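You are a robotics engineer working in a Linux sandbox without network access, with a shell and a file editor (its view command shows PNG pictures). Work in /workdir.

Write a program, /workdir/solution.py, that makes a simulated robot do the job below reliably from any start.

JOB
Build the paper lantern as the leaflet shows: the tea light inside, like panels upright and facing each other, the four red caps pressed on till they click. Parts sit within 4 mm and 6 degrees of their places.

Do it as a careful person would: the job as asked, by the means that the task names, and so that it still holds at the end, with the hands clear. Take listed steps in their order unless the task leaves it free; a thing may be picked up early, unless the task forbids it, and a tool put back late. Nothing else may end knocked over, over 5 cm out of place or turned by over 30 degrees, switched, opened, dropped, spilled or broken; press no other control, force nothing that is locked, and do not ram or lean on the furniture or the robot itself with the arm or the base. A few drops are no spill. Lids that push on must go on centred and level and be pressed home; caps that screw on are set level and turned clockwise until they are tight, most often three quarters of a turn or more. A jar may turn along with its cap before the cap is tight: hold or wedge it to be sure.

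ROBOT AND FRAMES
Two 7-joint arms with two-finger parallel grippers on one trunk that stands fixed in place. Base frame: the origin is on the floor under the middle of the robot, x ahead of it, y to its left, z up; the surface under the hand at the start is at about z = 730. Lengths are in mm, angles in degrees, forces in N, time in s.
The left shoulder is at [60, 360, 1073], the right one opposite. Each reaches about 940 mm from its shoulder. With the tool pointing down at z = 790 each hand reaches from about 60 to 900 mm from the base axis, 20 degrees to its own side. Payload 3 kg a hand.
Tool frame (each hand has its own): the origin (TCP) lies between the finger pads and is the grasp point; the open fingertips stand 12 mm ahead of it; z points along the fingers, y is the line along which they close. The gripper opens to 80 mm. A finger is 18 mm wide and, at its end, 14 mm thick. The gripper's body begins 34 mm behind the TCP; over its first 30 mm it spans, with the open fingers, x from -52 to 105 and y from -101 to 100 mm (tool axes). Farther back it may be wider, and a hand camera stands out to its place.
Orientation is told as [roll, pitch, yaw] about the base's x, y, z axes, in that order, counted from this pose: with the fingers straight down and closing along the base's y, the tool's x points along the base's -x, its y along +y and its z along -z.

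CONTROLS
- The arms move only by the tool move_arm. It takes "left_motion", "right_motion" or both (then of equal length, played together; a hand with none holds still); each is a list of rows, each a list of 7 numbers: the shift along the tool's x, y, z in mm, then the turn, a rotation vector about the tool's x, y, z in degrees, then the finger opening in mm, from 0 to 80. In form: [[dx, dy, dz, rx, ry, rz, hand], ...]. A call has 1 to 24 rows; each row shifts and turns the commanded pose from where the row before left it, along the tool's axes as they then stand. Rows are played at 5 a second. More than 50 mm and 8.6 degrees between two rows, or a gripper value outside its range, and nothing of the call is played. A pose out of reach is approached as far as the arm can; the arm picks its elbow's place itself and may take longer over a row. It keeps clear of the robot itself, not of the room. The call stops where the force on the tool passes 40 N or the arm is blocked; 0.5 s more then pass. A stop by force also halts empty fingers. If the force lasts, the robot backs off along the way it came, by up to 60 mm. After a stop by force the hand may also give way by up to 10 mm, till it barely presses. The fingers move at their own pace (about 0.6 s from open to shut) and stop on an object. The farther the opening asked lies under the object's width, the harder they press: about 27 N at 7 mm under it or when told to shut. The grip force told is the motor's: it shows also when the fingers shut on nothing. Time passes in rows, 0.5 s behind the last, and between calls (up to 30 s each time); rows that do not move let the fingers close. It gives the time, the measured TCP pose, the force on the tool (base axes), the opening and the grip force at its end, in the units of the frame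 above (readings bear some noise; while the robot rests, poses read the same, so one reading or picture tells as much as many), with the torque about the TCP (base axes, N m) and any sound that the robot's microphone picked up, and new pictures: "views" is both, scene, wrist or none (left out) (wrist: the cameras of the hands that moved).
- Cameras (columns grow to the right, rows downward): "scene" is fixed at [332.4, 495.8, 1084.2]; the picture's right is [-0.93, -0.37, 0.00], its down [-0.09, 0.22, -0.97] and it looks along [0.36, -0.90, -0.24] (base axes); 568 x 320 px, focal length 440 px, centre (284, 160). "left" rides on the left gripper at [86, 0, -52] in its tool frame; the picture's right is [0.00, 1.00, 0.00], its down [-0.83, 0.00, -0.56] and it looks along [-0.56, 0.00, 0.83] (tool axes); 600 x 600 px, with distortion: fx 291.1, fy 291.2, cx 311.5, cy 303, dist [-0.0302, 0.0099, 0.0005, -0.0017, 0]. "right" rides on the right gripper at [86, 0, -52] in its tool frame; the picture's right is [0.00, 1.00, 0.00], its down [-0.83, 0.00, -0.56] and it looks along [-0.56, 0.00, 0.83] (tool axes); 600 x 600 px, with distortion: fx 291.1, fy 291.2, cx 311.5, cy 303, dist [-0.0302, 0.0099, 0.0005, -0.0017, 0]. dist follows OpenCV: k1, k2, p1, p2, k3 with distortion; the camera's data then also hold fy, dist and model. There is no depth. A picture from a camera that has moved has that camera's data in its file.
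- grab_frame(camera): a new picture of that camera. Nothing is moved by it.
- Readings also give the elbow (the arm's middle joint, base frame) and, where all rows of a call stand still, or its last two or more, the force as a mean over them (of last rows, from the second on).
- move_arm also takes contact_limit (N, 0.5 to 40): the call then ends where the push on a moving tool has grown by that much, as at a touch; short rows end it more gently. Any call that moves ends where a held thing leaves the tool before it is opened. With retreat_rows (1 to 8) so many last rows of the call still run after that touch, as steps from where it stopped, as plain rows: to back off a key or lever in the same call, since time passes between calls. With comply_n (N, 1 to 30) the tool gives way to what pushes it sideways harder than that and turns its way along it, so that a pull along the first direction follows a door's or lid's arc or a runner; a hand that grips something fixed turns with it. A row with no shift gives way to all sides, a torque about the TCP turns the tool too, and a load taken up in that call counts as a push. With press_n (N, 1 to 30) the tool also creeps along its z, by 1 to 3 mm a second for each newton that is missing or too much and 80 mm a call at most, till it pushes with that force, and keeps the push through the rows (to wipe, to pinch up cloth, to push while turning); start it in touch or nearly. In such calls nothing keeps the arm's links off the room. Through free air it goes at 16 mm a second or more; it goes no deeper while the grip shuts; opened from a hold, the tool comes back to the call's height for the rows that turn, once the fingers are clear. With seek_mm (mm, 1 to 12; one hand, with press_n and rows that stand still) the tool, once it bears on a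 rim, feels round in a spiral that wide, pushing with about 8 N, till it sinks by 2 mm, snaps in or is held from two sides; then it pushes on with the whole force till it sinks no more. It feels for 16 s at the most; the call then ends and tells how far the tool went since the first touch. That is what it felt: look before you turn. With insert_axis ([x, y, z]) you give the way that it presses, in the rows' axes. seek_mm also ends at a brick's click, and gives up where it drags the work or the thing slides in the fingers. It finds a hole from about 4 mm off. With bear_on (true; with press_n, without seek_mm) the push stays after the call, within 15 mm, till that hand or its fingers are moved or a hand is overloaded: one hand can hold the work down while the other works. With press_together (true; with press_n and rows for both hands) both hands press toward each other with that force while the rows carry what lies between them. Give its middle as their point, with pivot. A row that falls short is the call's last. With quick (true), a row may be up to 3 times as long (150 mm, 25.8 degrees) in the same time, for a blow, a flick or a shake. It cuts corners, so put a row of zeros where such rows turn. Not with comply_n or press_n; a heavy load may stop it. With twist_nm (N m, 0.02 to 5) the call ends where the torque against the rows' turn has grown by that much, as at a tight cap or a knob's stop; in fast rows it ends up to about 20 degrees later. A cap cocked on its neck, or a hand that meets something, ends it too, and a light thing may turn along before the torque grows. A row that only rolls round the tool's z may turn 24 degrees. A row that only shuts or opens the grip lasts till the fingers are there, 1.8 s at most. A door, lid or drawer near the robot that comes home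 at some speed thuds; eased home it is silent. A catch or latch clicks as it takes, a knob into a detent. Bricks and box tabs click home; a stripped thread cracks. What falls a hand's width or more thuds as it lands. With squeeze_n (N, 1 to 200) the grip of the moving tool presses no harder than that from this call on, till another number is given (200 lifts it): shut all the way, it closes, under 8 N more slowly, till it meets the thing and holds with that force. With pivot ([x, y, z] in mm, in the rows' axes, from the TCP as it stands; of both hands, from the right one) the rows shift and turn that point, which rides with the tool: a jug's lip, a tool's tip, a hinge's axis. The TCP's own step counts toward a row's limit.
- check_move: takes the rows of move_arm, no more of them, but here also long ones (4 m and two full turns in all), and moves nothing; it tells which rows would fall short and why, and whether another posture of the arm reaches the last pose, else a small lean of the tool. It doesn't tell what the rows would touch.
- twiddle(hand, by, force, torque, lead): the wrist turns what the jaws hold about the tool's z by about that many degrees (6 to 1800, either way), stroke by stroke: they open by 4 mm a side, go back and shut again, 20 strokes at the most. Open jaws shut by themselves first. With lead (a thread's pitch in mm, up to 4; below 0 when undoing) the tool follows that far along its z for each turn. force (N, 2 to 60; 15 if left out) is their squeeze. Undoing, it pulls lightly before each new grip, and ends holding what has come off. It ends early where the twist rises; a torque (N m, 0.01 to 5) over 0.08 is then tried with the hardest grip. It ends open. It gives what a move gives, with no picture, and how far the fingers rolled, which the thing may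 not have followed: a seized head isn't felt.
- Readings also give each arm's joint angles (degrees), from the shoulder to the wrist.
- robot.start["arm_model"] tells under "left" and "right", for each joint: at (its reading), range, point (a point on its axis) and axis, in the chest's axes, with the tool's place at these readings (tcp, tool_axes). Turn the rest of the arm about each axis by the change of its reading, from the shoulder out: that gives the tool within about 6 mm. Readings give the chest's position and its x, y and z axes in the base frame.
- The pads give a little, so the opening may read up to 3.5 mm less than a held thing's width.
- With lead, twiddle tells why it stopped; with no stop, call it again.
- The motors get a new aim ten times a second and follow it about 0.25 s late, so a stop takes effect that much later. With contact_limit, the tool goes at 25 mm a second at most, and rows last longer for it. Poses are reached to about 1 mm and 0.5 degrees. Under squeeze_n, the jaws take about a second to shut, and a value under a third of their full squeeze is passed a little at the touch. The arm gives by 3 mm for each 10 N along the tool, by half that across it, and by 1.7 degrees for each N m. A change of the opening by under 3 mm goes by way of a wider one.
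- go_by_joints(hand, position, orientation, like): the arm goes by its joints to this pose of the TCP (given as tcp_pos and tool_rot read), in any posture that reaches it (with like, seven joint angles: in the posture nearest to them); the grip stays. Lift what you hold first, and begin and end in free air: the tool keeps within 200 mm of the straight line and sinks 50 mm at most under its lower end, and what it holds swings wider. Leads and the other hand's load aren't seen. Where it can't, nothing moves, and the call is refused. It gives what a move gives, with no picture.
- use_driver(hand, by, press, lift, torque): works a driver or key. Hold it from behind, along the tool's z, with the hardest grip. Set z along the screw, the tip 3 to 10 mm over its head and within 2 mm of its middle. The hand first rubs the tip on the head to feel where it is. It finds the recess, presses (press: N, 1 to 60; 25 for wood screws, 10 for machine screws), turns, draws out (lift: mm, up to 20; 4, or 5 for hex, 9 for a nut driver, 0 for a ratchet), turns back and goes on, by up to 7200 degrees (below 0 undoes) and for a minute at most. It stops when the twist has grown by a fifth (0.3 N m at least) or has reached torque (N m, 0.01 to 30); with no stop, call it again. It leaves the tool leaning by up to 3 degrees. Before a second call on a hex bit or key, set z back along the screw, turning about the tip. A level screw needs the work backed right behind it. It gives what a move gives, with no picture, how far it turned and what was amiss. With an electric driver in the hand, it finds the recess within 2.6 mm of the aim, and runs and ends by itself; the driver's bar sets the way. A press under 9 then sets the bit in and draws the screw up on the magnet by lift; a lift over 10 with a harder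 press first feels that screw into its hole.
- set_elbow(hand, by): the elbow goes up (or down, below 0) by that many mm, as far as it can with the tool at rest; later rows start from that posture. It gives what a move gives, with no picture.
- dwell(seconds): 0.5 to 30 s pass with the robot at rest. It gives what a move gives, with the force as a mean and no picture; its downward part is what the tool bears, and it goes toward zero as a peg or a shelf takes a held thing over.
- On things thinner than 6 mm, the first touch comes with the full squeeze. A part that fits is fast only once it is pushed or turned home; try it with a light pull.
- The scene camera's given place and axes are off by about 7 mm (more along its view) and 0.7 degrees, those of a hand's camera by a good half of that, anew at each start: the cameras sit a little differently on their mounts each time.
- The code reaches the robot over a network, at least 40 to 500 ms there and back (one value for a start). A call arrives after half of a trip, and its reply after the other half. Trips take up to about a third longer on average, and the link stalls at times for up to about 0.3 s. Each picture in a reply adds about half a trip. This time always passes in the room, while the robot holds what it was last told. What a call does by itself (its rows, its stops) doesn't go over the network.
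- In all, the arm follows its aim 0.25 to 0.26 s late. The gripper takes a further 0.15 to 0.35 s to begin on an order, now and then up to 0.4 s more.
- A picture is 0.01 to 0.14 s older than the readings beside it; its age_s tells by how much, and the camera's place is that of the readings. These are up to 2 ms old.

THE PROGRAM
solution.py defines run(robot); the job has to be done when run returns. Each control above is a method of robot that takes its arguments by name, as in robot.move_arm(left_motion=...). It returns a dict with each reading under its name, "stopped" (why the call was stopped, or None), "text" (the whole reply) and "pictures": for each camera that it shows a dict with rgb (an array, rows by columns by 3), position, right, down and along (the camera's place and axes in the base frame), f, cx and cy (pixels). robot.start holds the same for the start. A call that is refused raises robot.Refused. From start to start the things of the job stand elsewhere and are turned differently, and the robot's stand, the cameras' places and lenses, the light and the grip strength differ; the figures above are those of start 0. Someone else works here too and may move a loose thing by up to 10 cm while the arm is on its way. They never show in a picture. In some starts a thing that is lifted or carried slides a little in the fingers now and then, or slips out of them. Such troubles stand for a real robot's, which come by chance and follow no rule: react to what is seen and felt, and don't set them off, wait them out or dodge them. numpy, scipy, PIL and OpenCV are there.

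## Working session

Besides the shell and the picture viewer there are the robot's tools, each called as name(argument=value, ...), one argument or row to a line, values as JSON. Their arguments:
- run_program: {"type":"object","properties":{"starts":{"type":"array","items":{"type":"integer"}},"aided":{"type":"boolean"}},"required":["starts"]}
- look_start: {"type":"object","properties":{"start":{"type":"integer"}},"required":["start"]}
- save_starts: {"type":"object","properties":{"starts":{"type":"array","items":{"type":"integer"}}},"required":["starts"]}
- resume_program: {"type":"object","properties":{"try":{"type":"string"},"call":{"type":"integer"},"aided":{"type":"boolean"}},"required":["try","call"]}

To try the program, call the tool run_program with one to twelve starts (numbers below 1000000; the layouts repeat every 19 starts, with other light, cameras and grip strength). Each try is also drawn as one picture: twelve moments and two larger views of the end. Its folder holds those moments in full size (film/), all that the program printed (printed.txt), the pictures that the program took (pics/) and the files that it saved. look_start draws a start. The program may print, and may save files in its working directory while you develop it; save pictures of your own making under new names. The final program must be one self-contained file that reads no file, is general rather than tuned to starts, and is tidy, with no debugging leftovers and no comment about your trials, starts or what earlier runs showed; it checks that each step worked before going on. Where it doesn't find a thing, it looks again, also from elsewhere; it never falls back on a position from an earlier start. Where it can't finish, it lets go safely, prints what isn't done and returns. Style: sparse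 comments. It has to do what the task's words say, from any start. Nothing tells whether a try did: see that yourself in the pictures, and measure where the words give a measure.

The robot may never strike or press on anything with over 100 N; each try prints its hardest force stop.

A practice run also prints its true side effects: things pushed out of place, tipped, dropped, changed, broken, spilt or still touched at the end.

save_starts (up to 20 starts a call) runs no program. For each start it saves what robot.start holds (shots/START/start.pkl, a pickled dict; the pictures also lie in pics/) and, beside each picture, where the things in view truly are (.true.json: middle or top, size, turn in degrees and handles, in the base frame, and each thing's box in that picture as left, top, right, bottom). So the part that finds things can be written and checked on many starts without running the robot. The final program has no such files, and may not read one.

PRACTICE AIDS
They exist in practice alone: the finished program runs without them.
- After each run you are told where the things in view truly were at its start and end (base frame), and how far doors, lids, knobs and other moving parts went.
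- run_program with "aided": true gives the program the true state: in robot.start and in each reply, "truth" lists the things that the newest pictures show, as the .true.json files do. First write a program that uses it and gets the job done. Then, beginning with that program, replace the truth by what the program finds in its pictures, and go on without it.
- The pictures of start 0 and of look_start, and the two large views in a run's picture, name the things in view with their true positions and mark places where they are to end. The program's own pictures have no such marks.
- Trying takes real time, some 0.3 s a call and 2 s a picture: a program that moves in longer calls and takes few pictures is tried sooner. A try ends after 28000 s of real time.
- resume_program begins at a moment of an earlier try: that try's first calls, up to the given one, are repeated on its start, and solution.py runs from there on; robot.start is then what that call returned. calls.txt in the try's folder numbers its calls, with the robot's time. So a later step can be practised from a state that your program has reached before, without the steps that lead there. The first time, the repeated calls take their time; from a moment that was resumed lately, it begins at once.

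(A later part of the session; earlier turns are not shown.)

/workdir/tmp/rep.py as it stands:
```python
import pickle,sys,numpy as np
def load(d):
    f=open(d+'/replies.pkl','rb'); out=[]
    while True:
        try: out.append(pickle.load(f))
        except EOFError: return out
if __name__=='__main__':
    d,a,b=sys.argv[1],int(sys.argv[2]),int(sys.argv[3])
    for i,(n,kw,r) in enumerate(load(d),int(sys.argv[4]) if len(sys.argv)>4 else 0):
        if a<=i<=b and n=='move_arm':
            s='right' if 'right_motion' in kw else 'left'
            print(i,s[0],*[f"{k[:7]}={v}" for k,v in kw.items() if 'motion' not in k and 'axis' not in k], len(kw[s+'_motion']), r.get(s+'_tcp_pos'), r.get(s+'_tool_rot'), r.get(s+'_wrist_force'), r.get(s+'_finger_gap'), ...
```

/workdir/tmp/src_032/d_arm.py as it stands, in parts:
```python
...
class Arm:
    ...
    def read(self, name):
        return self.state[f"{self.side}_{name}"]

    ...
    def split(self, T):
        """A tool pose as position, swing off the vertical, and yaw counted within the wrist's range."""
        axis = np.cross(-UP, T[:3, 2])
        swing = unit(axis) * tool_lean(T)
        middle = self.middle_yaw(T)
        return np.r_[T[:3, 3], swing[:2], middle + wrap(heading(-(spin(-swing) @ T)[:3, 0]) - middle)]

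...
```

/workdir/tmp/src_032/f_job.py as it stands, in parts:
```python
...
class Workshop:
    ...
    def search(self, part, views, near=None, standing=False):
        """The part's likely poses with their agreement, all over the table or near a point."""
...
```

run_program(
  starts=[43,44,45,46,47,48,49,50,51,52,53,54],
)

```text
start 43: the program ran to its end; ended at 2906 s after 1619 calls; force stops 1, the hardest at 40 N; side effects: none; picture: runs/036_start43/film.png
truly, at the start (base frame, mm): battery tea light middle [603.0, -179.0, 757.0], turned -76.0 degrees; lantern post middle [647.0, -85.0, 813.0], turned -90.0 degrees; lantern post middle [699.0, -85.0, 813.0], turned -90.0 degrees; lantern post middle [751.0, -85.0, 813.0], turned -90.0 degrees; lantern post middle [803.0, -85.0, 813.0], turned -90.0 degrees; red blossom paper panel middle [631.0, 35.0, 793.0], turned -90.0 degrees; red blossom paper panel middle [747.0, 35.0, 793.0], turned -90.0 degrees; blue wave paper panel middle [689.0, 35.0, 793.0], turned -90.0 degrees; blue wave paper panel middle [805.0, 35.0, 793.0], turned -90.0 degrees; lantern top frame middle [725.0, -490.0, 755.0], turned -90.0 degrees; red lantern cap middle [656.0, -309.0, 748.0], turned 146.0 degrees; red lantern cap middle [728.0, -134.0, 748.0], turned 16.0 degrees; red lantern cap middle [497.0, -196.0, 739.0], turned 95.0 degrees; red lantern cap middle [745.0, -372.0, 748.0], turned -115.0 degrees
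truly, at the end (base frame, mm): battery tea light middle [754.0, -229.0, 783.0], turned -76.0 degrees; lantern post middle [703.0, -178.0, 819.0], turned 0.0 degrees; lantern post middle [807.0, -178.0, 819.0], turned -89.0 degrees; lantern post middle [807.0, -282.0, 819.0], turned -91.0 degrees; lantern post middle [702.0, -282.0, 819.0], turned -90.0 degrees; red blossom paper panel middle [807.0, -230.0, 819.0], turned -90.0 degrees; red blossom paper panel middle [703.0, -229.0, 819.0], turned -90.0 degrees; blue wave paper panel middle [754.0, -282.0, 819.0], turned 180.0 degrees; blue wave paper panel middle [754.0, -178.0, 819.0], turned 179.0 degrees; lantern top frame middle [755.0, -230.0, 879.0], turned 0.0 degrees; red lantern cap middle [807.0, -282.0, 893.0], turned 74.0 degrees; red lantern cap middle [807.0, -178.0, 893.0], turned -46.0 degrees; red lantern cap middle [702.0, -282.0, 893.0], turned 79.0 degrees; red lantern cap middle [703.0, -178.0, 893.0], turned -165.0 degrees
DROP post 10 15
the post slipped out of the fingers
the post is not where it was put
DROP blossom panel 9 16
the blossom panel slipped out of the fingers
the blossom panel did not go in
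the base is not where it was
no way leads to the place for the cap
The lantern is built.

start 44: the program ran to its end; ended at 1729 s after 1132 calls; force stops 0; side effects: none; picture: runs/036_start44/film.png
truly, at the start (base frame, mm): battery tea light middle [517.0, 126.0, 757.0], turned -123.0 degrees; lantern post middle [597.0, -35.0, 813.0], turned -90.0 degrees; lantern post middle [649.0, -35.0, 813.0], turned -90.0 degrees; lantern post middle [701.0, -35.0, 813.0], turned -90.0 degrees; lantern post middle [753.0, -35.0, 813.0], turned -90.0 degrees; red blossom paper panel middle [581.0, 85.0, 793.0], turned -90.0 degrees; red blossom paper panel middle [697.0, 85.0, 793.0], turned -90.0 degrees; blue wave paper panel middle [639.0, 85.0, 793.0], turned -90.0 degrees; blue wave paper panel middle [755.0, 85.0, 793.0], turned -90.0 degrees; lantern top frame middle [675.0, -440.0, 755.0], turned -90.0 degrees; red lantern cap middle [460.0, -162.0, 739.0], turned 4.0 degrees; red lantern cap middle [548.0, -433.0, 748.0], turned 103.0 degrees; red lantern cap middle [652.0, -287.0, 748.0], turned -80.0 degrees; red lantern cap middle [537.0, -166.0, 748.0], turned 25.0 degrees; lantern base middle [705.0, -180.0, 755.0], turned -90.0 degrees; lantern board middle [772.0, -180.0, 744.0], turned -90.0 degrees
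truly, at the end (base frame, mm): battery tea light middle [704.0, -180.0, 783.0], turned -130.0 degrees; lantern post middle [653.0, -128.0, 819.0], turned 0.0 degrees; lantern post middle [757.0, -127.0, 819.0], turned -90.0 degrees; lantern post middle [653.0, -232.0, 819.0], turned -90.0 degrees; lantern post middle [757.0, -232.0, 819.0], turned -90.0 degrees; red blossom paper panel middle [758.0, -179.0, 819.0], turned -90.0 degrees; red blossom paper panel middle [653.0, -180.0, 819.0], turned -90.0 degrees; blue wave paper panel middle [706.0, -232.0, 819.0], turned -180.0 degrees; blue wave paper panel middle [705.0, -128.0, 819.0], turned 0.0 degrees; lantern top frame middle [705.0, -180.0, 879.0], turned 0.0 degrees; red lantern cap middle [653.0, -128.0, 893.0], turned -11.0 degrees; red lantern cap middle [757.0, -127.0, 893.0], turned 133.0 degrees; red lantern cap middle [653.0, -232.0, 893.0], turned -151.0 degrees; red lantern cap middle [757.0, -232.0, 893.0], turned 22.0 degrees
DROP tea light 11 20
the tea light slipped out of the fingers
DROP wave panel 11 20
the wave panel slipped out of the fingers
the wave panel did not go in
the wave panel did not go in
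no way leads to the place for the wave panel
the cap slipped out of the fingers
The lantern is built.

start 45: the program ran to its end; ended at 787 s after 564 calls; force stops 0; side effects: none; picture: runs/036_start45/film.png
truly, at the start (base frame, mm): battery tea light middle [562.0, -527.0, 757.0], turned -31.0 degrees; lantern post middle [597.0, -135.0, 813.0], turned -90.0 degrees; lantern post middle [649.0, -135.0, 813.0], turned -90.0 degrees; lantern post middle [701.0, -135.0, 813.0], turned -90.0 degrees; lantern post middle [753.0, -135.0, 813.0], turned -90.0 degrees; red blossom paper panel middle [581.0, -15.0, 793.0], turned -90.0 degrees; red blossom paper panel middle [697.0, -15.0, 793.0], turned -90.0 degrees; blue wave paper panel middle [639.0, -15.0, 793.0], turned -90.0 degrees; blue wave paper panel middle [755.0, -15.0, 793.0], turned -90.0 degrees; lantern top frame middle [675.0, -540.0, 755.0], turned -90.0 degrees; red lantern cap middle [444.0, -159.0, 739.0], turned -77.0 degrees; red lantern cap middle [601.0, -221.0, 748.0], turned 121.0 degrees; red lantern cap middle [561.0, -184.0, 748.0], turned 131.0 degrees; red lantern cap middle [513.0, -196.0, 748.0], turned -158.0 degrees; lantern base middle [705.0, -280.0, 755.0], turned -90.0 degrees
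truly, at the end (base frame, mm): battery tea light middle [704.0, -280.0, 783.0], turned -11.0 degrees; lantern post middle [653.0, -228.0, 819.0], turned 0.0 degrees; lantern post middle [756.0, -228.0, 819.0], turned -90.0 degrees; lantern post middle [653.0, -332.0, 819.0], turned -90.0 degrees; lantern post middle [757.0, -332.0, 819.0], turned -90.0 degrees; red blossom paper panel middle [757.0, -280.0, 819.0], turned -90.0 degrees; red blossom paper panel middle [652.0, -279.0, 819.0], turned -90.0 degrees; blue wave paper panel middle [704.0, -227.0, 819.0], turned 180.0 degrees; blue wave paper panel middle [705.0, -332.0, 819.0], turned 180.0 degrees; lantern top frame middle [704.0, -280.0, 879.0], turned -90.0 degrees; red lantern cap middle [756.0, -228.0, 893.0], turned -92.0 degrees; red lantern cap middle [757.0, -332.0, 893.0], turned 121.0 degrees; red lantern cap middle [653.0, -228.0, 893.0], turned 133.0 degrees; red lantern cap middle [653.0, -331.0, 893.0], turned -173.0 degrees
DROP post 8 17
the post slipped out of the fingers
DROP top frame 13 20
the top frame slipped out of the fingers
The lantern is built.

start 46: the program ran to its end; ended at 2364 s after 1345 calls; force stops 1, the hardest at 40 N; side effects: none; picture: runs/036_start46/film.png
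truly, at the start (base frame, mm): battery tea light middle [746.0, -371.0, 757.0], turned -124.0 degrees; lantern post middle [647.0, -85.0, 813.0], turned -90.0 degrees; lantern post middle [699.0, -85.0, 813.0], turned -90.0 degrees; lantern post middle [751.0, -85.0, 813.0], turned -90.0 degrees; lantern post middle [803.0, -85.0, 813.0], turned -90.0 degrees; red blossom paper panel middle [631.0, 35.0, 793.0], turned -90.0 degrees; red blossom paper panel middle [747.0, 35.0, 793.0], turned -90.0 degrees; blue wave paper panel middle [689.0, 35.0, 793.0], turned -90.0 degrees; blue wave paper panel middle [805.0, 35.0, 793.0], turned -90.0 degrees; lantern top frame middle [725.0, -490.0, 755.0], turned -90.0 degrees; red lantern cap middle [848.0, -341.0, 748.0], turned 94.0 degrees; red lantern cap middle [867.0, -288.0, 748.0], turned 53.0 degrees; red lantern cap middle [576.0, -314.0, 748.0], turned 168.0 degrees; red lantern cap middle [605.0, -431.0, 748.0], turned 86.0 degrees
truly, at the end (base frame, mm): battery tea light middle [754.0, -229.0, 783.0], turned -110.0 degrees; lantern post middle [807.0, -177.0, 819.0], turned 0.0 degrees; lantern post middle [703.0, -177.0, 819.0], turned 0.0 degrees; lantern post middle [703.0, -282.0, 819.0], turned -90.0 degrees; lantern post middle [807.0, -281.0, 819.0], turned 0.0 degrees; red blossom paper panel middle [807.0, -229.0, 819.0], turned -90.0 degrees; red blossom paper panel middle [703.0, -230.0, 819.0], turned -89.0 degrees; blue wave paper panel middle [755.0, -281.0, 819.0], turned -180.0 degrees; blue wave paper panel middle [755.0, -177.0, 819.0], turned -180.0 degrees; lantern top frame middle [755.0, -230.0, 879.0], turned 0.0 degrees; red lantern cap middle [703.0, -177.0, 893.0], turned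 121.0 degrees; red lantern cap middle [807.0, -281.0, 893.0], turned 66.0 degrees; red lantern cap middle [807.0, -177.0, 893.0], turned 170.0 degrees; red lantern cap middle [703.0, -282.0, 893.0], turned 86.0 degrees
the cap is not where it was
DROP post 8 10
the post slipped out of the fingers
DROP blossom panel 13 15
the blossom panel slipped out of the fingers
the top frame slipped out of the fingers
The lantern is built.

start 47: the program ran to its end; ended at 960 s after 659 calls; force stops 0; side effects: none; picture: runs/036_start47/film.png
truly, at the start (base frame, mm): battery tea light middle [517.0, 128.0, 757.0], turned 31.0 degrees; lantern post middle [596.0, -35.0, 813.0], turned -90.0 degrees; lantern post middle [648.0, -35.0, 813.0], turned -90.0 degrees; lantern post middle [700.0, -35.0, 813.0], turned -90.0 degrees; lantern post middle [752.0, -35.0, 813.0], turned -90.0 degrees; red blossom paper panel middle [581.0, 85.0, 793.0], turned -90.0 degrees; red blossom paper panel middle [697.0, 85.0, 793.0], turned -90.0 degrees; blue wave paper panel middle [639.0, 85.0, 793.0], turned -90.0 degrees; blue wave paper panel middle [755.0, 85.0, 793.0], turned -90.0 degrees; lantern top frame middle [675.0, -440.0, 755.0], turned -90.0 degrees; red lantern cap middle [556.0, -22.0, 748.0], turned -106.0 degrees; red lantern cap middle [477.0, -105.0, 739.0], turned 0.0 degrees; red lantern cap middle [507.0, -145.0, 748.0], turned -143.0 degrees; red lantern cap middle [574.0, -230.0, 748.0], turned 14.0 degrees; lantern base middle [704.0, -180.0, 755.0], turned -90.0 degrees; lantern board middle [772.0, -180.0, 744.0], turned -90.0 degrees
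truly, at the end (base frame, mm): lantern post middle [652.0, -128.0, 819.0], turned 0.0 degrees; lantern post middle [653.0, -232.0, 819.0], turned -90.0 degrees; lantern post middle [757.0, -128.0, 819.0], turned -180.0 degrees; lantern post middle [757.0, -232.0, 819.0], turned -90.0 degrees; red blossom paper panel middle [757.0, -180.0, 819.0], turned -90.0 degrees; red blossom paper panel middle [652.0, -180.0, 819.0], turned -90.0 degrees; blue wave paper panel middle [704.0, -232.0, 819.0], turned -180.0 degrees; blue wave paper panel middle [705.0, -128.0, 819.0], turned 0.0 degrees; lantern top frame middle [705.0, -180.0, 879.0], turned 0.0 degrees; red lantern cap middle [653.0, -232.0, 893.0], turned -90.0 degrees; red lantern cap middle [652.0, -128.0, 893.0], turned 0.0 degrees; red lantern cap middle [757.0, -232.0, 893.0], turned -158.0 degrees; red lantern cap middle [757.0, -128.0, 893.0], turned 13.0 degrees
DROP post 6 13
the post slipped out of the fingers
DROP top frame 11 20
the top frame slipped out of the fingers
The lantern is built.

start 48: the program ran to its end; ended at 2350 s after 1430 calls; force stops 0; side effects: none; picture: runs/036_start48/film.png
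truly, at the start (base frame, mm): battery tea light middle [492.0, -13.0, 753.0], turned -41.0 degrees; lantern post middle [597.0, -35.0, 813.0], turned -90.0 degrees; lantern post middle [649.0, -35.0, 813.0], turned -90.0 degrees; lantern post middle [701.0, -35.0, 813.0], turned -90.0 degrees; lantern post middle [753.0, -35.0, 813.0], turned -90.0 degrees; red blossom paper panel middle [581.0, 85.0, 793.0], turned -90.0 degrees; red blossom paper panel middle [697.0, 85.0, 793.0], turned -90.0 degrees; blue wave paper panel middle [639.0, 85.0, 793.0], turned -90.0 degrees; blue wave paper panel middle [755.0, 85.0, 793.0], turned -90.0 degrees; lantern top frame middle [675.0, -440.0, 755.0], turned -90.0 degrees; red lantern cap middle [761.0, -291.0, 748.0], turned 157.0 degrees; red lantern cap middle [469.0, -125.0, 739.0], turned 47.0 degrees; red lantern cap middle [536.0, -163.0, 748.0], turned -40.0 degrees; red lantern cap middle [584.0, -357.0, 748.0], turned -60.0 degrees; lantern base middle [705.0, -180.0, 755.0], turned -90.0 degrees
truly, at the end (base frame, mm): lantern post middle [652.0, -128.0, 819.0], turned 0.0 degrees; lantern post middle [757.0, -128.0, 819.0], turned -91.0 degrees; lantern post middle [653.0, -232.0, 819.0], turned -90.0 degrees; lantern post middle [757.0, -232.0, 819.0], turned -90.0 degrees; red blossom paper panel middle [757.0, -180.0, 819.0], turned -90.0 degrees; red blossom paper panel middle [652.0, -180.0, 819.0], turned -90.0 degrees; blue wave paper panel middle [705.0, -232.0, 819.0], turned -180.0 degrees; blue wave paper panel middle [704.0, -128.0, 819.0], turned 0.0 degrees; lantern top frame middle [705.0, -179.0, 879.0], turned 0.0 degrees; red lantern cap middle [653.0, -232.0, 893.0], turned 100.0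 degrees; red lantern cap middle [652.0, -128.0, 893.0], turned 32.0 degrees; red lantern cap middle [757.0, -232.0, 893.0], turned -43.0 degrees; red lantern cap middle [757.0, -128.0, 893.0], turned -46.0 degrees
DROP post 6 9
the post slipped out of the fingers
the post is not where it was
DROP wave panel 8 20
the wave panel slipped out of the fingers
the wave panel did not go in
the wave panel did not go in
the wave panel did not go in
the wave panel did not go in
the wave panel is not where it was put
The lantern is built.

start 49: the program ran to its end; ended at 546 s after 387 calls; force stops 0; side effects: none; picture: runs/036_start49/film.png
truly, at the start (base frame, mm): battery tea light middle [560.0, -235.0, 757.0], turned 31.0 degrees; lantern post middle [597.0, -35.0, 813.0], turned -90.0 degrees; lantern post middle [649.0, -35.0, 813.0], turned -90.0 degrees; lantern post middle [701.0, -35.0, 813.0], turned -90.0 degrees; lantern post middle [753.0, -35.0, 813.0], turned -90.0 degrees; red blossom paper panel middle [581.0, 85.0, 793.0], turned -90.0 degrees; red blossom paper panel middle [697.0, 85.0, 793.0], turned -90.0 degrees; blue wave paper panel middle [639.0, 85.0, 793.0], turned -90.0 degrees; blue wave paper panel middle [755.0, 85.0, 793.0], turned -90.0 degrees; lantern top frame middle [675.0, -440.0, 755.0], turned -90.0 degrees; red lantern cap middle [596.0, -164.0, 748.0], turned -32.0 degrees; red lantern cap middle [584.0, -480.0, 748.0], turned 26.0 degrees; red lantern cap middle [538.0, -375.0, 748.0], turned -145.0 degrees; red lantern cap middle [768.0, -360.0, 748.0], turned -125.0 degrees
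truly, at the end (base frame, mm): battery tea light middle [704.0, -179.0, 783.0], turned 27.0 degrees; lantern post middle [653.0, -127.0, 819.0], turned 0.0 degrees; lantern post middle [757.0, -128.0, 819.0], turned -90.0 degrees; lantern post middle [653.0, -232.0, 819.0], turned -90.0 degrees; lantern post middle [757.0, -232.0, 819.0], turned -90.0 degrees; red blossom paper panel middle [708.0, 18.0, 774.0], turned -66.0 degrees; red blossom paper panel middle [652.0, -179.0, 819.0], turned -90.0 degrees; blue wave paper panel middle [579.0, 86.0, 793.0], turned -90.0 degrees; blue wave paper panel middle [757.0, 86.0, 793.0], turned -90.0 degrees; lantern top frame middle [675.0, -440.0, 755.0], turned -90.0 degrees; red lantern cap middle [596.0, -164.0, 748.0], turned -32.0 degrees; red lantern cap middle [584.0, -480.0, 748.0], turned 26.0 degrees; red lantern cap middle [538.0, -375.0, 748.0], turned -145.0 degrees; red lantern cap middle [768.0, -360.0, 748.0], turned -125.0 degrees
DROP post 6 15
the post slipped out of the fingers
DROP blossom panel 9 16
the blossom panel slipped out of the fingers
the blossom panel cannot be gripped where it is
the blossom panel cannot be gripped where it is
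the blossom panel cannot be gripped where it is
the blossom panel cannot be gripped where it is
the blossom panel cannot be gripped where it is
the blossom panel cannot be gripped where it is
Giving up: the blossom panel cannot be gripped where it is
Not done: the blossom panels, the wave panels, the top frame, the caps

start 50: the program ran to its end; ended at 6046 s after 3046 calls; force stops 0; side effects: none; picture: runs/036_start50/film.png
truly, at the start (base frame, mm): battery tea light middle [537.0, -39.0, 752.0], turned -2.0 degrees; lantern post middle [647.0, -85.0, 813.0], turned -90.0 degrees; lantern post middle [699.0, -85.0, 813.0], turned -90.0 degrees; lantern post middle [751.0, -85.0, 813.0], turned -90.0 degrees; lantern post middle [803.0, -85.0, 813.0], turned -90.0 degrees; red blossom paper panel middle [631.0, 35.0, 793.0], turned -90.0 degrees; red blossom paper panel middle [747.0, 35.0, 793.0], turned -90.0 degrees; blue wave paper panel middle [689.0, 35.0, 793.0], turned -90.0 degrees; blue wave paper panel middle [805.0, 35.0, 793.0], turned -90.0 degrees; lantern top frame middle [725.0, -490.0, 755.0], turned -90.0 degrees; red lantern cap middle [619.0, -419.0, 748.0], turned 175.0 degrees; red lantern cap middle [583.0, -392.0, 748.0], turned 33.0 degrees; red lantern cap middle [850.0, -353.0, 748.0], turned -46.0 degrees; red lantern cap middle [815.0, -530.0, 748.0], turned 102.0 degrees
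truly, at the end (base frame, mm): lantern post middle [704.0, -178.0, 819.0], turned 0.0 degrees; lantern post middle [808.0, -178.0, 819.0], turned -90.0 degrees; lantern post middle [704.0, -282.0, 819.0], turned -89.0 degrees; lantern post middle [808.0, -282.0, 819.0], turned -90.0 degrees; red blossom paper panel middle [808.0, -229.0, 819.0], turned -90.0 degrees; red blossom paper panel middle [704.0, -231.0, 819.0], turned -90.0 degrees; blue wave paper panel middle [756.0, -282.0, 819.0], turned -179.0 degrees; blue wave paper panel middle [631.0, 36.0, 793.0], turned -90.0 degrees; lantern top frame middle [725.0, -490.0, 755.0], turned -90.0 degrees; red lantern cap middle [620.0, -419.0, 748.0], turned 175.0 degrees; red lantern cap middle [584.0, -392.0, 748.0], turned 33.0 degrees; red lantern cap middle [605.0, -311.0, 748.0], turned -49.0 degrees; red lantern cap middle [816.0, -530.0, 748.0], turned 102.0 degrees
the base is not where it was
the tea light is not where it was
DROP post 6 14
the post slipped out of the fingers
DROP wave panel 11 20
the wave panel slipped out of the fingers
the wave panel did not go in
the wave panel did not go in
the wave panel did not go in
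the wave panel is not where it was put
the wave panel is not where it was put
the wave panel did not go in
the wave panel did not go in
the wave panel did not go in
the wave panel did not go in
the wave panel did not go in
the wave panel did not go in
the wave panel did not go in
the wave panel did not go in
Giving up: the step took too many moves
Not done: the wave panels, the top frame, the caps

start 51: the program ran to its end; ended at 1591 s after 1001 calls; force stops 0; side effects: none; picture: runs/036_start51/film.png
truly, at the start (base frame, mm): battery tea light middle [513.0, 114.0, 757.0], turned -114.0 degrees; lantern post middle [597.0, -35.0, 813.0], turned -90.0 degrees; lantern post middle [649.0, -35.0, 813.0], turned -90.0 degrees; lantern post middle [701.0, -35.0, 813.0], turned -90.0 degrees; lantern post middle [753.0, -35.0, 813.0], turned -90.0 degrees; red blossom paper panel middle [581.0, 85.0, 793.0], turned -90.0 degrees; red blossom paper panel middle [697.0, 85.0, 793.0], turned -90.0 degrees; blue wave paper panel middle [639.0, 85.0, 793.0], turned -90.0 degrees; blue wave paper panel middle [755.0, 85.0, 793.0], turned -90.0 degrees; lantern top frame middle [675.0, -440.0, 755.0], turned -90.0 degrees; red lantern cap middle [519.0, -184.0, 748.0], turned 44.0 degrees; red lantern cap middle [445.0, -197.0, 739.0], turned 168.0 degrees; red lantern cap middle [638.0, -283.0, 748.0], turned 121.0 degrees; red lantern cap middle [514.0, -269.0, 748.0], turned 152.0 degrees; lantern base middle [705.0, -180.0, 755.0], turned -90.0 degrees; lantern board middle [772.0, -180.0, 744.0], turned -90.0 degrees
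truly, at the end (base frame, mm): lantern post middle [652.0, -127.0, 819.0], turned -90.0 degrees; lantern post middle [757.0, -127.0, 819.0], turned -90.0 degrees; lantern post middle [653.0, -232.0, 819.0], turned -90.0 degrees; lantern post middle [757.0, -231.0, 819.0], turned -90.0 degrees; red blossom paper panel middle [757.0, -179.0, 819.0], turned -90.0 degrees; red blossom paper panel middle [653.0, -180.0, 819.0], turned -90.0 degrees; blue wave paper panel middle [705.0, -231.0, 819.0], turned 0.0 degrees; blue wave paper panel middle [705.0, -127.0, 819.0], turned 0.0 degrees; lantern top frame middle [705.0, -180.0, 879.0], turned 0.0 degrees; red lantern cap middle [757.0, -127.0, 893.0], turned 44.0 degrees; red lantern cap middle [652.0, -127.0, 893.0], turned 154.0 degrees; red lantern cap middle [653.0, -232.0, 893.0], turned 49.0 degrees; red lantern cap middle [757.0, -231.0, 893.0], turned 152.0 degrees
DROP post 6 8
DROP wave panel 15 20
the wave panel slipped out of the fingers
the wave panel was not found
the wave panel was not found
the wave panel was not found
the wave panel is not where it was put
The lantern is built.

start 52: the program ran to its end; ended at 970 s after 699 calls; force stops 0; side effects: none; picture: runs/036_start52/film.png
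truly, at the start (base frame, mm): battery tea light middle [411.0, -32.0, 748.0], turned -77.0 degrees; lantern post middle [596.0, -35.0, 813.0], turned -90.0 degrees; lantern post middle [648.0, -35.0, 813.0], turned -90.0 degrees; lantern post middle [700.0, -35.0, 813.0], turned -90.0 degrees; lantern post middle [752.0, -35.0, 813.0], turned -90.0 degrees; red blossom paper panel middle [581.0, 85.0, 793.0], turned -90.0 degrees; red blossom paper panel middle [697.0, 85.0, 793.0], turned -90.0 degrees; blue wave paper panel middle [639.0, 85.0, 793.0], turned -90.0 degrees; blue wave paper panel middle [755.0, 85.0, 793.0], turned -90.0 degrees; lantern top frame middle [675.0, -440.0, 755.0], turned -90.0 degrees; red lantern cap middle [715.0, -346.0, 748.0], turned 156.0 degrees; red lantern cap middle [519.0, -126.0, 748.0], turned -81.0 degrees; red lantern cap middle [552.0, -96.0, 748.0], turned 172.0 degrees; red lantern cap middle [590.0, -118.0, 748.0], turned 17.0 degrees; lantern base middle [704.0, -180.0, 755.0], turned -90.0 degrees
truly, at the end (base frame, mm): lantern post middle [653.0, -128.0, 819.0], turned 0.0 degrees; lantern post middle [757.0, -128.0, 819.0], turned -90.0 degrees; lantern post middle [653.0, -232.0, 819.0], turned -90.0 degrees; lantern post middle [757.0, -232.0, 819.0], turned -90.0 degrees; red blossom paper panel middle [757.0, -180.0, 819.0], turned -89.0 degrees; red blossom paper panel middle [653.0, -179.0, 819.0], turned -90.0 degrees; blue wave paper panel middle [705.0, -232.0, 819.0], turned 180.0 degrees; blue wave paper panel middle [705.0, -128.0, 819.0], turned 0.0 degrees; lantern top frame middle [704.0, -180.0, 879.0], turned -90.0 degrees; red lantern cap middle [653.0, -128.0, 893.0], turned 83.0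 degrees; red lantern cap middle [757.0, -232.0, 893.0], turned -101.0 degrees; red lantern cap middle [757.0, -128.0, 893.0], turned 156.0 degrees; red lantern cap middle [653.0, -232.0, 893.0], turned 78.0 degrees
DROP blossom panel 7 16
the blossom panel slipped out of the fingers
DROP top frame 13 20
the top frame slipped out of the fingers
The lantern is built.

start 53: the program ran to its end; ended at 1318 s after 794 calls; force stops 0; side effects: none; picture: runs/036_start53/film.png
truly, at the start (base frame, mm): battery tea light middle [687.0, -324.0, 757.0], turned 60.0 degrees; lantern post middle [597.0, -35.0, 813.0], turned -90.0 degrees; lantern post middle [649.0, -35.0, 813.0], turned -90.0 degrees; lantern post middle [701.0, -35.0, 813.0], turned -90.0 degrees; lantern post middle [753.0, -35.0, 813.0], turned -90.0 degrees; red blossom paper panel middle [581.0, 85.0, 793.0], turned -90.0 degrees; red blossom paper panel middle [697.0, 85.0, 793.0], turned -90.0 degrees; blue wave paper panel middle [639.0, 85.0, 793.0], turned -90.0 degrees; blue wave paper panel middle [755.0, 85.0, 793.0], turned -90.0 degrees; lantern top frame middle [675.0, -440.0, 755.0], turned -90.0 degrees; red lantern cap middle [596.0, -265.0, 748.0], turned -179.0 degrees; red lantern cap middle [788.0, -441.0, 748.0], turned 10.0 degrees; red lantern cap middle [815.0, -126.0, 748.0], turned 23.0 degrees; red lantern cap middle [582.0, -109.0, 748.0], turned -177.0 degrees; lantern base middle [705.0, -180.0, 755.0], turned -90.0 degrees
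truly, at the end (base frame, mm): lantern post middle [653.0, -127.0, 819.0], turned 0.0 degrees; lantern post middle [757.0, -128.0, 819.0], turned -90.0 degrees; lantern post middle [653.0, -231.0, 819.0], turned -90.0 degrees; lantern post middle [757.0, -232.0, 819.0], turned -90.0 degrees; red blossom paper panel middle [757.0, -180.0, 819.0], turned -90.0 degrees; red blossom paper panel middle [653.0, -180.0, 819.0], turned -90.0 degrees; blue wave paper panel middle [705.0, -231.0, 819.0], turned 180.0 degrees; blue wave paper panel middle [705.0, -127.0, 819.0], turned 0.0 degrees; lantern top frame middle [705.0, -180.0, 879.0], turned 0.0 degrees; red lantern cap middle [757.0, -232.0, 893.0], turned 128.0 degrees; red lantern cap middle [653.0, -231.0, 893.0], turned 25.0 degrees; red lantern cap middle [653.0, -127.0, 893.0], turned -174.0 degrees; red lantern cap middle [757.0, -128.0, 893.0], turned -162.0 degrees
DROP top frame 11 20
the top frame slipped out of the fingers
DROP cap 9 16
the cap slipped out of the fingers
The lantern is built.

start 54: the program ran to its end; ended at 1477 s after 927 calls; force stops 0; side effects: none; picture: runs/036_start54/film.png
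truly, at the start (base frame, mm): battery tea light middle [520.0, -352.0, 757.0], turned -7.0 degrees; lantern post middle [597.0, -135.0, 813.0], turned -90.0 degrees; lantern post middle [649.0, -135.0, 813.0], turned -90.0 degrees; lantern post middle [701.0, -135.0, 813.0], turned -90.0 degrees; lantern post middle [753.0, -135.0, 813.0], turned -90.0 degrees; red blossom paper panel middle [581.0, -15.0, 793.0], turned -90.0 degrees; red blossom paper panel middle [697.0, -15.0, 793.0], turned -90.0 degrees; blue wave paper panel middle [639.0, -15.0, 793.0], turned -90.0 degrees; blue wave paper panel middle [755.0, -15.0, 793.0], turned -90.0 degrees; lantern top frame middle [675.0, -540.0, 755.0], turned -90.0 degrees; red lantern cap middle [577.0, -532.0, 748.0], turned -90.0 degrees; red lantern cap middle [518.0, -437.0, 748.0], turned 136.0 degrees; red lantern cap middle [673.0, -183.0, 748.0], turned 154.0 degrees; red lantern cap middle [751.0, -449.0, 748.0], turned -46.0 degrees; lantern base middle [705.0, -280.0, 755.0], turned -90.0 degrees; lantern board middle [772.0, -280.0, 744.0], turned -90.0 degrees
truly, at the end (base frame, mm): battery tea light middle [707.0, -279.0, 783.0], turned -6.0 degrees; lantern post middle [656.0, -225.0, 819.0], turned 179.0 degrees; lantern post middle [758.0, -331.0, 819.0], turned -91.0 degrees; lantern post middle [760.0, -227.0, 819.0], turned -91.0 degrees; lantern post middle [654.0, -329.0, 819.0], turned -91.0 degrees; red blossom paper panel middle [760.0, -278.0, 819.0], turned -91.0 degrees; red blossom paper panel middle [655.0, -277.0, 819.0], turned -91.0 degrees; blue wave paper panel middle [709.0, -226.0, 819.0], turned 179.0 degrees; blue wave paper panel middle [706.0, -330.0, 819.0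], turned 179.0 degrees; lantern top frame middle [707.0, -278.0, 879.0], turned -1.0 degrees; red lantern cap middle [758.0, -331.0, 893.0], turned -75.0 degrees; red lantern cap middle [760.0, -227.0, 893.0], turned 167.0 degrees; red lantern cap middle [654.0, -329.0, 893.0], turned -115.0 degrees; red lantern cap middle [656.0, -225.0, 893.0], turned 14.0 degrees
DROP post 12 17
the post slipped out of the fingers
the base is not where it was
DROP wave panel 15 20
the wave panel slipped out of the fingers
the wave panel did not go in
The lantern is built.
```

```bash
cd /workdir; cat > tmp/story.py <<'E'
import sys,re
d=sys.argv[1]; a=int(sys.argv[2]) if len(sys.argv)>2 else 0; b=int(sys.argv[3]) if len(sys.argv)>3 else 10**9
L=open('/workdir/runs/'+d+'/log.txt').read().splitlines(); last=None
for l in L:
    w=l.split()
    if not w[0].isdigit() or not a<=int(w[0])<=b: continue
    if ' search ' in l: last=re.sub(r' \[\[.*','',l); continue
    if re.search('TROUBLE|DROP|PICK|SHOVE|DRAG|PRY|pushed|dragged|leant|passed its|LEFT'+(('|'+sys.argv[4]) if len(sys.argv)>4 else ''),l):
        if last: print(re.sub(r' \d+s ',' ',last)); last=None
        print(re.sub(r'(?<=\d)\.\d+(?=[ )])','',re.sub(r' \d+s ',' ',l))[:150] if re.search('PICK|SHOVE|DRAG|pushed|dragged',l) else re.sub(r' \d+s ',' ',l)[:150])
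E
grep -h "leant\|passed its" runs/036_*/log.txt | cut -c1-200; grep -c "" runs/036_*/log.txt | head -0; grep -n "DROP\|TROUBLE" runs/036_start44/log.txt | cut -c1-80; python3 tmp/story.py 036_start48 380 1300 | head -90
```

```text
586 1052s   reply: stopped in row 23 (left hand): the force on the tool passed its limit at 40 N (the readings are from after the stop); the commanded pose is now the measured one
226 382s   reply: stopped in row 19 (right hand): the force on the tool passed its limit at 40 N (the readings are from after the stop); the commanded pose is now the measured one
36:59 95s DROP tea light 11 20
37:60 101s TROUBLE the tea light slipped out of the fingers
139:357 544s DROP wave panel 11 20
141:358 549s TROUBLE the wave panel slipped out of the fingers
441:1061 1636s TROUBLE the cap slipped out of the fingers
381 PICK wave panel right 2 (640 85 839 0 1 89) 17 (704 -232 865 0 -0 0)
394 DROP wave panel 8 20
395 TROUBLE the wave panel slipped out of the fingers
429 search wave panel (700.1 20.2 758.5) (1.0 -0.3 0.0) 0.76
434 SHOVE wave panel left 73 14 52 (682 -39 772 -0 0 -106) False
437 pushed 0 (-0 -1 1 -0 0 0)
474 search wave panel (704.8 39.1 756.4) (1.0 -0.2 -0.0) 0.79
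477 SHOVE wave panel right 149 6 0 (767 2 767 -15 -26 149) False
479 pushed 0 (8 0 3 -0 -0 -0)
490 search wave panel (683.1 46.8 755.0) (1.0 -0.1 -0.0) 0.59
496 SHOVE wave panel left 82 2 0 (676 -7 767 -29 3 -97) False
510 search wave panel (683.3 47.8 756.5) (-1.0 0.1 0.0) 0.72
513 SHOVE wave panel right 134 4 0 (753 8 766 10 -10 44) False
515 pushed 0 (0 0 0 0 -0 0)
526 search wave panel (652.2 57.6 756.4) (1.0 -0.1 -0.0) 0.80
532 SHOVE wave panel left 85 2 0 (647 -6 766 15 -1 -94) False
534 pushed 0 (-1 0 -0 -0 -0 0)
551 search wave panel (651.6 77.0 756.6) (1.0 -0.0 0.0) 0.76
558 SHOVE wave panel left 89 14 0 (672 3 750 0 0 -180) True
563 pushed 1 (-1 129 0 0 0 0)
577 search wave panel (651.9 82.3 756.7) (-1.0 0.0 -0.0) 0.75
580 SHOVE wave panel right 59 6 0 (636 12 766 7 13 149) False
582 pushed 0 (-0 50 -2 0 0 -0)
593 search wave panel (654.4 86.5 756.6) (-1.0 0.0 -0.0) 0.77
598 DRAG wave panel left 80 (654 46 770 -0 -0 -90) (654 196 770 -0 -0 -90)
601 dragged (-108 0 -0 0 0 -0) [0 1 3.50]
617 search wave panel (654.9 102.4 756.5) (-1.0 0.0 0.0) 0.74
621 SHOVE wave panel right 89 14 0 (654 35 759 -0 -15 -0) False
624 pushed 0 (-1 -1 0 0 -0 0)
638 search wave panel (656.0 197.1 736.7) (-1.0 0.0 -0.0) 0.65
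641 SHOVE wave panel left 88 4 0 (675 129 750 0 0 -181) True
646 pushed 1 (0 -0 0 -0 0 0)
657 search wave panel (639.4 229.6 735.5) (-0.9 -0.3 0.0) 0.71
660 SHOVE wave panel left 110 4 52 (661 171 750 -0 -0 -69) True
665 pushed 1 (0 -0 1 -0 0 0)
676 search wave panel (636.6 237.2 730.4) (-1.0 -0.3 0.0) 0.73
679 SHOVE wave panel left 17 2 0 (570 216 741 0 -0 17) True
683 pushed 0 (0 0 1 0 0 -0)
694 search wave panel (659.5 242.1 731.1) (-1.0 -0.2 0.0) 0.66
697 SHOVE wave panel left -79 2 52 (648 303 741 -0 -0 -79) True
702 pushed 0 (-0 -0 0 0 0 0)
713 search wave panel (658.8 222.1 730.4) (-1.0 -0.0 0.0) 0.70
716 PRY left -1 0.00 94.00
1109 search wave panel (752.1 85.2 801.1) (0.0 1.0 -0.0) 0.74
1110 PICK wave panel right 84 (751 38 815 34 -0 89) 17 (579 38 799 35 -0 89)
1175 LEFT wave panel (0.0 0.0 0.0 0.0 0.0 0.0) False
1175 TROUBLE the wave panel is not where it was put
1185 search wave panel (579.6 85.2 792.5) (-0.0 1.0 0.2) 0.76
1189 PICK wave panel left 78 (579 39 784 59 0 -90) 17 (579 85 839 -40 0 -90)
1232 LEFT wave panel (-0.3 -0.1 -0.6 -0.2 0.2 -0.0) True
1235 PICK wave panel right 1 (579 85 838 0 0 89) 17 (704 -232 865 0 -0 0)
1272 LEFT wave panel (0.2 0.3 -0.1 -0.3 0.0 0.1) True
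1273 PICK top frame right 2 (620 -440 754 0 -0 -90) 39 (704 -233 878 -0 -0 -0)
```

```bash
cd /workdir && awk '$1>=716 && $1<=860' runs/036_start48/log.txt | grep -v "base seen" | cut -c1-140 | head -60; python3 tmp/rep.py runs/036_start43 583 587; python3 tmp/rep.py runs/036_start46 223 228;  awk '$1>=570 && $1<=590' runs/036_start43/log.txt | cut -c1-140;  awk '$1>=215 && $1<=230' runs/036_start46/log.txt | cut -c1-140
```

```text
716 1180s PRY left -1 0.00 94.00
721 1188s pry (-93.0 -0.2 1.9) [-3.20 7.10 2.30]
722 1190s pry (-92.3 -0.2 19.7) [0.60 11.10 2.20]
723 1193s pry (-82.7 0.3 46.7) [-2.40 11.60 5.90]
724 1196s pry (-62.3 0.6 71.7) [-1.30 10.00 11.10]
725 1198s pry (-33.2 1.7 88.4) [-2.70 3.80 13.10]
726 1200s pry (-10.6 1.3 93.3) [1.40 -0.20 13.20]
727 1202s pry (4.9 1.4 93.2) [0.10 -0.60 11.50]
728 1206s pry (-28.8 -0.2 72.2) [-0.20 -0.70 0.10]
729 1207s gripped 3.20 [0.00 0.10 0.20]
738 1222s hold wave panel (-1.5 0.0 -1.1 0.3 0.8 -0.1) 0.76 0.76 3.20
740 1226s aligned (17.3 -0.1 -0.1 -0.0 -0.0 0.1) [-1.10 0.70 0.20]
741 1228s sunk (16.5 -0.7 0.1 -0.0 -0.0 0.2) [-0.80 1.30 6.40]
748 1238s hold wave panel (0.2 0.1 -0.1 0.0 0.1 0.1) 0.78 0.78 3.20
751 1242s aligned (17.7 0.3 -0.1 -0.2 -0.2 0.2) [0.10 -1.20 -0.70]
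752 1245s sunk (16.4 -0.3 0.1 -0.1 -0.2 0.1) [-0.70 0.80 4.30]
759 1256s hold wave panel (-0.0 0.0 0.1 0.1 -0.0 0.1) 0.76 0.76 3.20
765 1262s aligned (18.5 -0.2 0.3 -0.3 0.3 -0.1) [0.60 0.80 0.40]
766 1264s sunk (16.0 -0.7 0.6 -0.3 0.1 -0.0) [-1.00 -0.60 6.20]
767 1267s sunk (15.9 -0.8 0.6 -0.3 0.2 -0.0) [-1.40 1.60 5.90]
768 1284s   reply: the left tool went since the first touch: [1.8, 2.4, -2.2]
768 1284s sought (14.4 -2.2 -2.2 -0.1 -0.3 -0.5) [-1.50 9.10 9.10]
769 1286s sunk (15.2 -1.5 -0.6 -0.2 -0.3 -0.3) [-1.30 5.10 4.80]
776 1297s hold wave panel (0.4 -0.1 -1.5 -0.1 2.5 -0.2) 0.80 0.80 3.40
784 1304s aligned (17.4 0.5 0.7 0.3 0.1 0.1) [0.10 0.50 -0.50]
785 1306s sunk (16.3 -0.3 1.0 0.3 0.1 0.1) [-1.40 0.50 4.70]
792 1317s hold wave panel (0.4 0.1 -0.3 -0.0 0.3 0.0) 0.77 0.77 3.40
800 1325s aligned (17.1 -0.0 -0.3 0.3 -0.2 0.1) [0.20 -0.10 -0.90]
801 1327s sunk (16.8 -0.3 -0.1 0.3 -0.2 0.3) [0.00 0.40 4.10]
802 1344s   reply: the left tool went since the first touch: [-0.5, -1.3, -3.3]
802 1344s sought (13.8 1.3 1.1 1.6 -0.5 0.2) [-1.70 8.10 8.50]
803 1347s sunk (13.1 2.0 1.7 1.5 -0.4 0.4) [-1.10 4.00 4.20]
810 1357s hold wave panel (0.0 -0.0 -1.5 0.1 6.3 0.1) 0.52 0.77 3.40
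818 1365s aligned (18.5 0.4 -0.1 0.1 -0.1 0.3) [0.00 0.10 -0.10]
819 1368s sunk (16.7 -0.4 -0.0 0.0 -0.1 0.2) [-1.40 -0.80 4.10]
820 1370s sunk (16.7 -0.5 -0.0 0.0 -0.1 0.2) [-1.20 0.10 4.90]
829 1383s hold wave panel (0.6 0.1 -0.1 -0.2 -0.5 -0.1) 0.77 0.77 3.40
833 1388s aligned (17.6 -0.4 -0.0 -0.3 0.3 -0.0) [-0.50 0.40 -0.20]
834 1390s sunk (16.3 -0.6 -0.1 -0.3 0.4 -0.1) [-0.30 0.70 6.40]
835 1391s untwist right [-114.80 76.40 123.40 145.80 -54.80 95.80 36.80]
838 1395s   reply: right hand out of reach, approached as far as the arm can: row 1
845 1409s hold wave panel (-0.6 -0.1 0.4 0.2 0.4 -0.1) 0.77 0.77 3.40
853 1417s aligned (17.8 0.3 -0.3 -0.3 -0.1 -0.3) [0.50 -0.10 -1.30]
854 1419s sunk (16.4 -0.5 -0.3 -0.3 -0.1 -0.4) [-0.60 0.70 4.70]
583 l 2 [684.9, 76.6, 797.6] [-0.4, -15.2, -119.5] [0.2, -0.5, -0.5] 0.0  
584 l contact=3 7 [686.2, 73.6, 773.4] [-0.4, -15.2, -120.0] [0.4, 1.3, 0.2] 0.0  
585 l press_n=5 12 [686.2, 73.5, 773.2] [-0.3, -15.2, -120.1] [-2.9, 0.7, 4.4] 0.0  
586 l press_n=5 contact=16 24 [670.6, 119.1, 762.9] [0.3, -15.3, -102.2] [0.3, -0.1, 0.8] 3.3 stopped in row 
587 l 5 [670.6, 118.9, 801.7] [0.2, -15.3, -102.2] [-0.4, -0.7, 0.1] 0.1  
223 r 16 [852.8, -311.4, 792.4] [-0.1, -0.5, -15.4] [-0.3, 0.2, -0.4] 0.4  
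224 r contact=3 6 [849.6, -310.7, 776.3] [-0.1, -0.5, -15.5] [0.7, 0.3, -0.4] 0.4  
225 r press_n=5 12 [849.7, -310.7, 771.3] [-0.1, -0.5, -15.4] [-2.9, -0.4, 6.0] 0.4  
226 r press_n=5 contact=16 24 [818.1, -348.8, 771.0] [0.0, -0.9, -20.5] [-2.5, 0.7, 3.1] 0.4 stopped in row 
227 r 5 [818.1, -349.3, 810.2] [0.0, -0.9, -20.5] [-1.1, -0.1, 0.2] 0.4  
577 1024s search wave panel (626.3 36.6 793.3) (-0.1 0.0 1.0) 0.76 [[0.76 176] [0.76 176] [0.76 176] [0.76 4] [0.76 4]]
577 1024s cover 0.59
577 1024s top 0.72 0.35
577 1024s way 1422 42 13 0
583 1041s DRAG blossom panel left 0 (685.3 74.3 772.9 -13.2 7.8 -119.9) (531.7 165.2 772.9 -15.4 0.1 -89.9)
586 1052s   reply: stopped in row 23 (left hand): the force on the tool passed its limit at 40 N (the readings are from after the stop); the
586 1052s dragged (-42.0 138.9 21.5 2.8 0.0 11.9) [0.30 -0.10 0.80]
220 363s search post (867.7 -265.3 748.5) (0.3 1.0 -0.0) 0.75 [[0.75 90] [0.74 90] [0.69 90] [0.69 90] [0.67 89]]
220 363s cover 0.61
220 363s way 91 28 19 0
223 372s DRAG post right 0 (851.7 -310.7 770.5 -0.2 -0.5 -15.6) (651.2 -386.6 770.5 -0.4 -0.4 -45.6)
226 382s   reply: stopped in row 19 (right hand): the force on the tool passed its limit at 40 N (the readings are from after the stop); the
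226 382s dragged (-89.9 145.6 0.3 -0.4 -0.3 -25.1) [-2.50 0.70 3.10]
```

```bash
cd /workdir && python3 tmp/story.py 036_start49 270 330 | head; python3 tmp/story.py 036_start51 370 900 | head -40; echo; python3 tmp/story.py 036_start50 0 70 "base seen|base \(" | head -20;  python3 tmp/story.py 036_start43 1400 1620 | tail -22; python3 - <<'E'
import cv2,numpy as np
ims=[cv2.imread('/workdir/runs/036_start%d/film.png'%s)[600:,:640] for s in (49,50)]
cv2.imwrite('/workdir/tmp/a.png',np.hstack(ims))
E
```

```text
273 DROP blossom panel 9 16
274 TROUBLE the blossom panel slipped out of the fingers
307 search blossom panel (706.6 18.0 773.7) (-0.8 -0.5 -0.3) 0.84
308 PICK wave panel right 3 (640 86 839 0 1 90) 17 (579 85 839 0 -0 89)
411 search wave panel (266.8 -527.9 880.7) (-0.1 0.9 -0.3) 0.40
411 TROUBLE the wave panel was not found
463 search wave panel (708.3 -131.9 869.3) (-0.2 1.0 -0.0) 0.44
463 TROUBLE the wave panel was not found
487 search wave panel (702.0 -140.8 877.0) (-0.1 -1.0 -0.0) 0.78
490 SHOVE wave panel right 86 4 0 (697 -212 861 0 -0 86) False
492 pushed 0 (0 0 -0 -0 -0 0)
527 search wave panel (698.8 -25.5 761.2) (-0.2 1.0 -0.0) 0.76
533 SHOVE wave panel left 180 14 0 (764 -3 766 -15 -0 -89) False
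536 pushed 0 (0 1 0 -0 0 -0)
553 search wave panel (596.1 -66.4 757.1) (0.7 -0.7 -0.2) 0.62
560 SHOVE wave panel left 180 14 0 (688 -65 752 -15 -0 -89) True
568 pushed 0 (-0 58 -0 -0 -0 -0)
581 search wave panel (533.6 -90.7 741.0) (-0.9 0.5 -0.0) 0.70
585 SHOVE wave panel right 152 11 52 (593 -121 752 -6 -13 -27) True
590 pushed 0 (-1 -0 -0 -0 -0 -0)
601 search wave panel (446.2 -73.3 731.9) (1.0 -0.1 -0.0) 0.77
604 SHOVE wave panel right 86 2 52 (442 -135 742 0 -0 86) True
609 pushed 0 (0 -0 0 -0 0 0)
620 search wave panel (444.7 -53.2 731.7) (1.0 0.0 -0.0) 0.80
623 PRY right -1 -0.00 109.00
667 LEFT wave panel (2.1 2.2 0.1 0.9 -0.2 0.6) True
670 PICK wave panel left 161 (578 48 837 44 0 -90) 17 (576 128 825 -45 -0 -89)
737 LEFT wave panel (0.0 0.0 0.0 0.0 0.0 0.0) False
737 TROUBLE the wave panel is not where it was put
753 search wave panel (579.0 80.1 794.4) (0.0 1.0 -0.2) 0.72
758 PICK wave panel right 52 (578 34 803 49 -0 89) 17 (577 84 840 -30 -0 90)
831 LEFT wave panel (1.5 -1.0 -0.4 -2.6 0.2 0.0) True
832 PICK wave panel right 2 (573 86 839 -0 -2 90) 17 (704 -230 866 0 -0 0)
873 LEFT wave panel (-0.9 1.2 -0.3 -0.1 -0.1 0.3) True
874 PICK top frame right 2 (622 -439 755 0 -0 -89) 39 (704 -231 879 0 -0 0)

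46 search cap (815.7 -529.2 747.4) (-0.0 -0.0 1.0) 0.72
46 [[base (0.0 0.0 0.0 0.0 0.0 0.0)] [post (-108.7 144.7 -5.6 0.3 -0.2 2.4)] [post (-56.1 145.3 -5.7 0.3 -0.1 1.0)] [post (-3.8 145.3 -5.6 0.1 -0.3 -0
47 PICK cap right 6 (850 -352 754 -0 -5 0) 30 (610 -309 753 0 -5 0)
61 base seen 0.29 41
61 TROUBLE the base is not where it was
1421 LEFT wave panel (0.9 -0.3 0.4 -2.1 0.0 0.1) True
1424 PICK wave panel right 2 (632 35 840 0 2 90) 17 (754 -177 865 -0 -0 -0)
1462 LEFT wave panel (-0.7 1.1 -0.3 0.0 -0.1 -0.2) True
1463 PICK top frame right 2 (670 -489 754 0 -0 -90) 39 (754 -282 878 -0 -0 -0)
1489 LEFT top frame (-0.4 -0.8 -0.3 -0.1 0.0 -0.1) True
1490 PICK cap right 2 (744 -371 753 0 -0 64) 30 (702 -176 897 0 -0 15)
1510 LEFT cap (-0.4 0.0 1.1 0.0 0.1 0.1) True
1511 PICK cap right 32 (655 -308 757 9 -3 74) 30 (806 -177 901 2 -9 15)
1527 TROUBLE no way leads to the place for the cap
1538 LEFT cap (-3.3 0.3 0.1 -0.1 -1.0 0.2) True
1539 PICK cap right 0 (608 -190 753 0 -0 14) 30 (806 -177 897 0 -0 15)
1560 LEFT cap (0.1 0.2 -0.5 0.3 -0.5 0.2) True
1561 PICK cap right 0 (605 -308 754 -0 -1 0) 30 (807 -281 897 0 -0 0)
1593 LEFT cap (-0.2 0.1 -0.8 -0.1 -0.4 0.1) True
1594 PICK cap right 0 (496 -194 744 -0 0 16) 30 (701 -281 897 0 -0 0)
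1617 LEFT cap (-0.3 -0.0 1.3 -0.1 0.2 0.1) True
```

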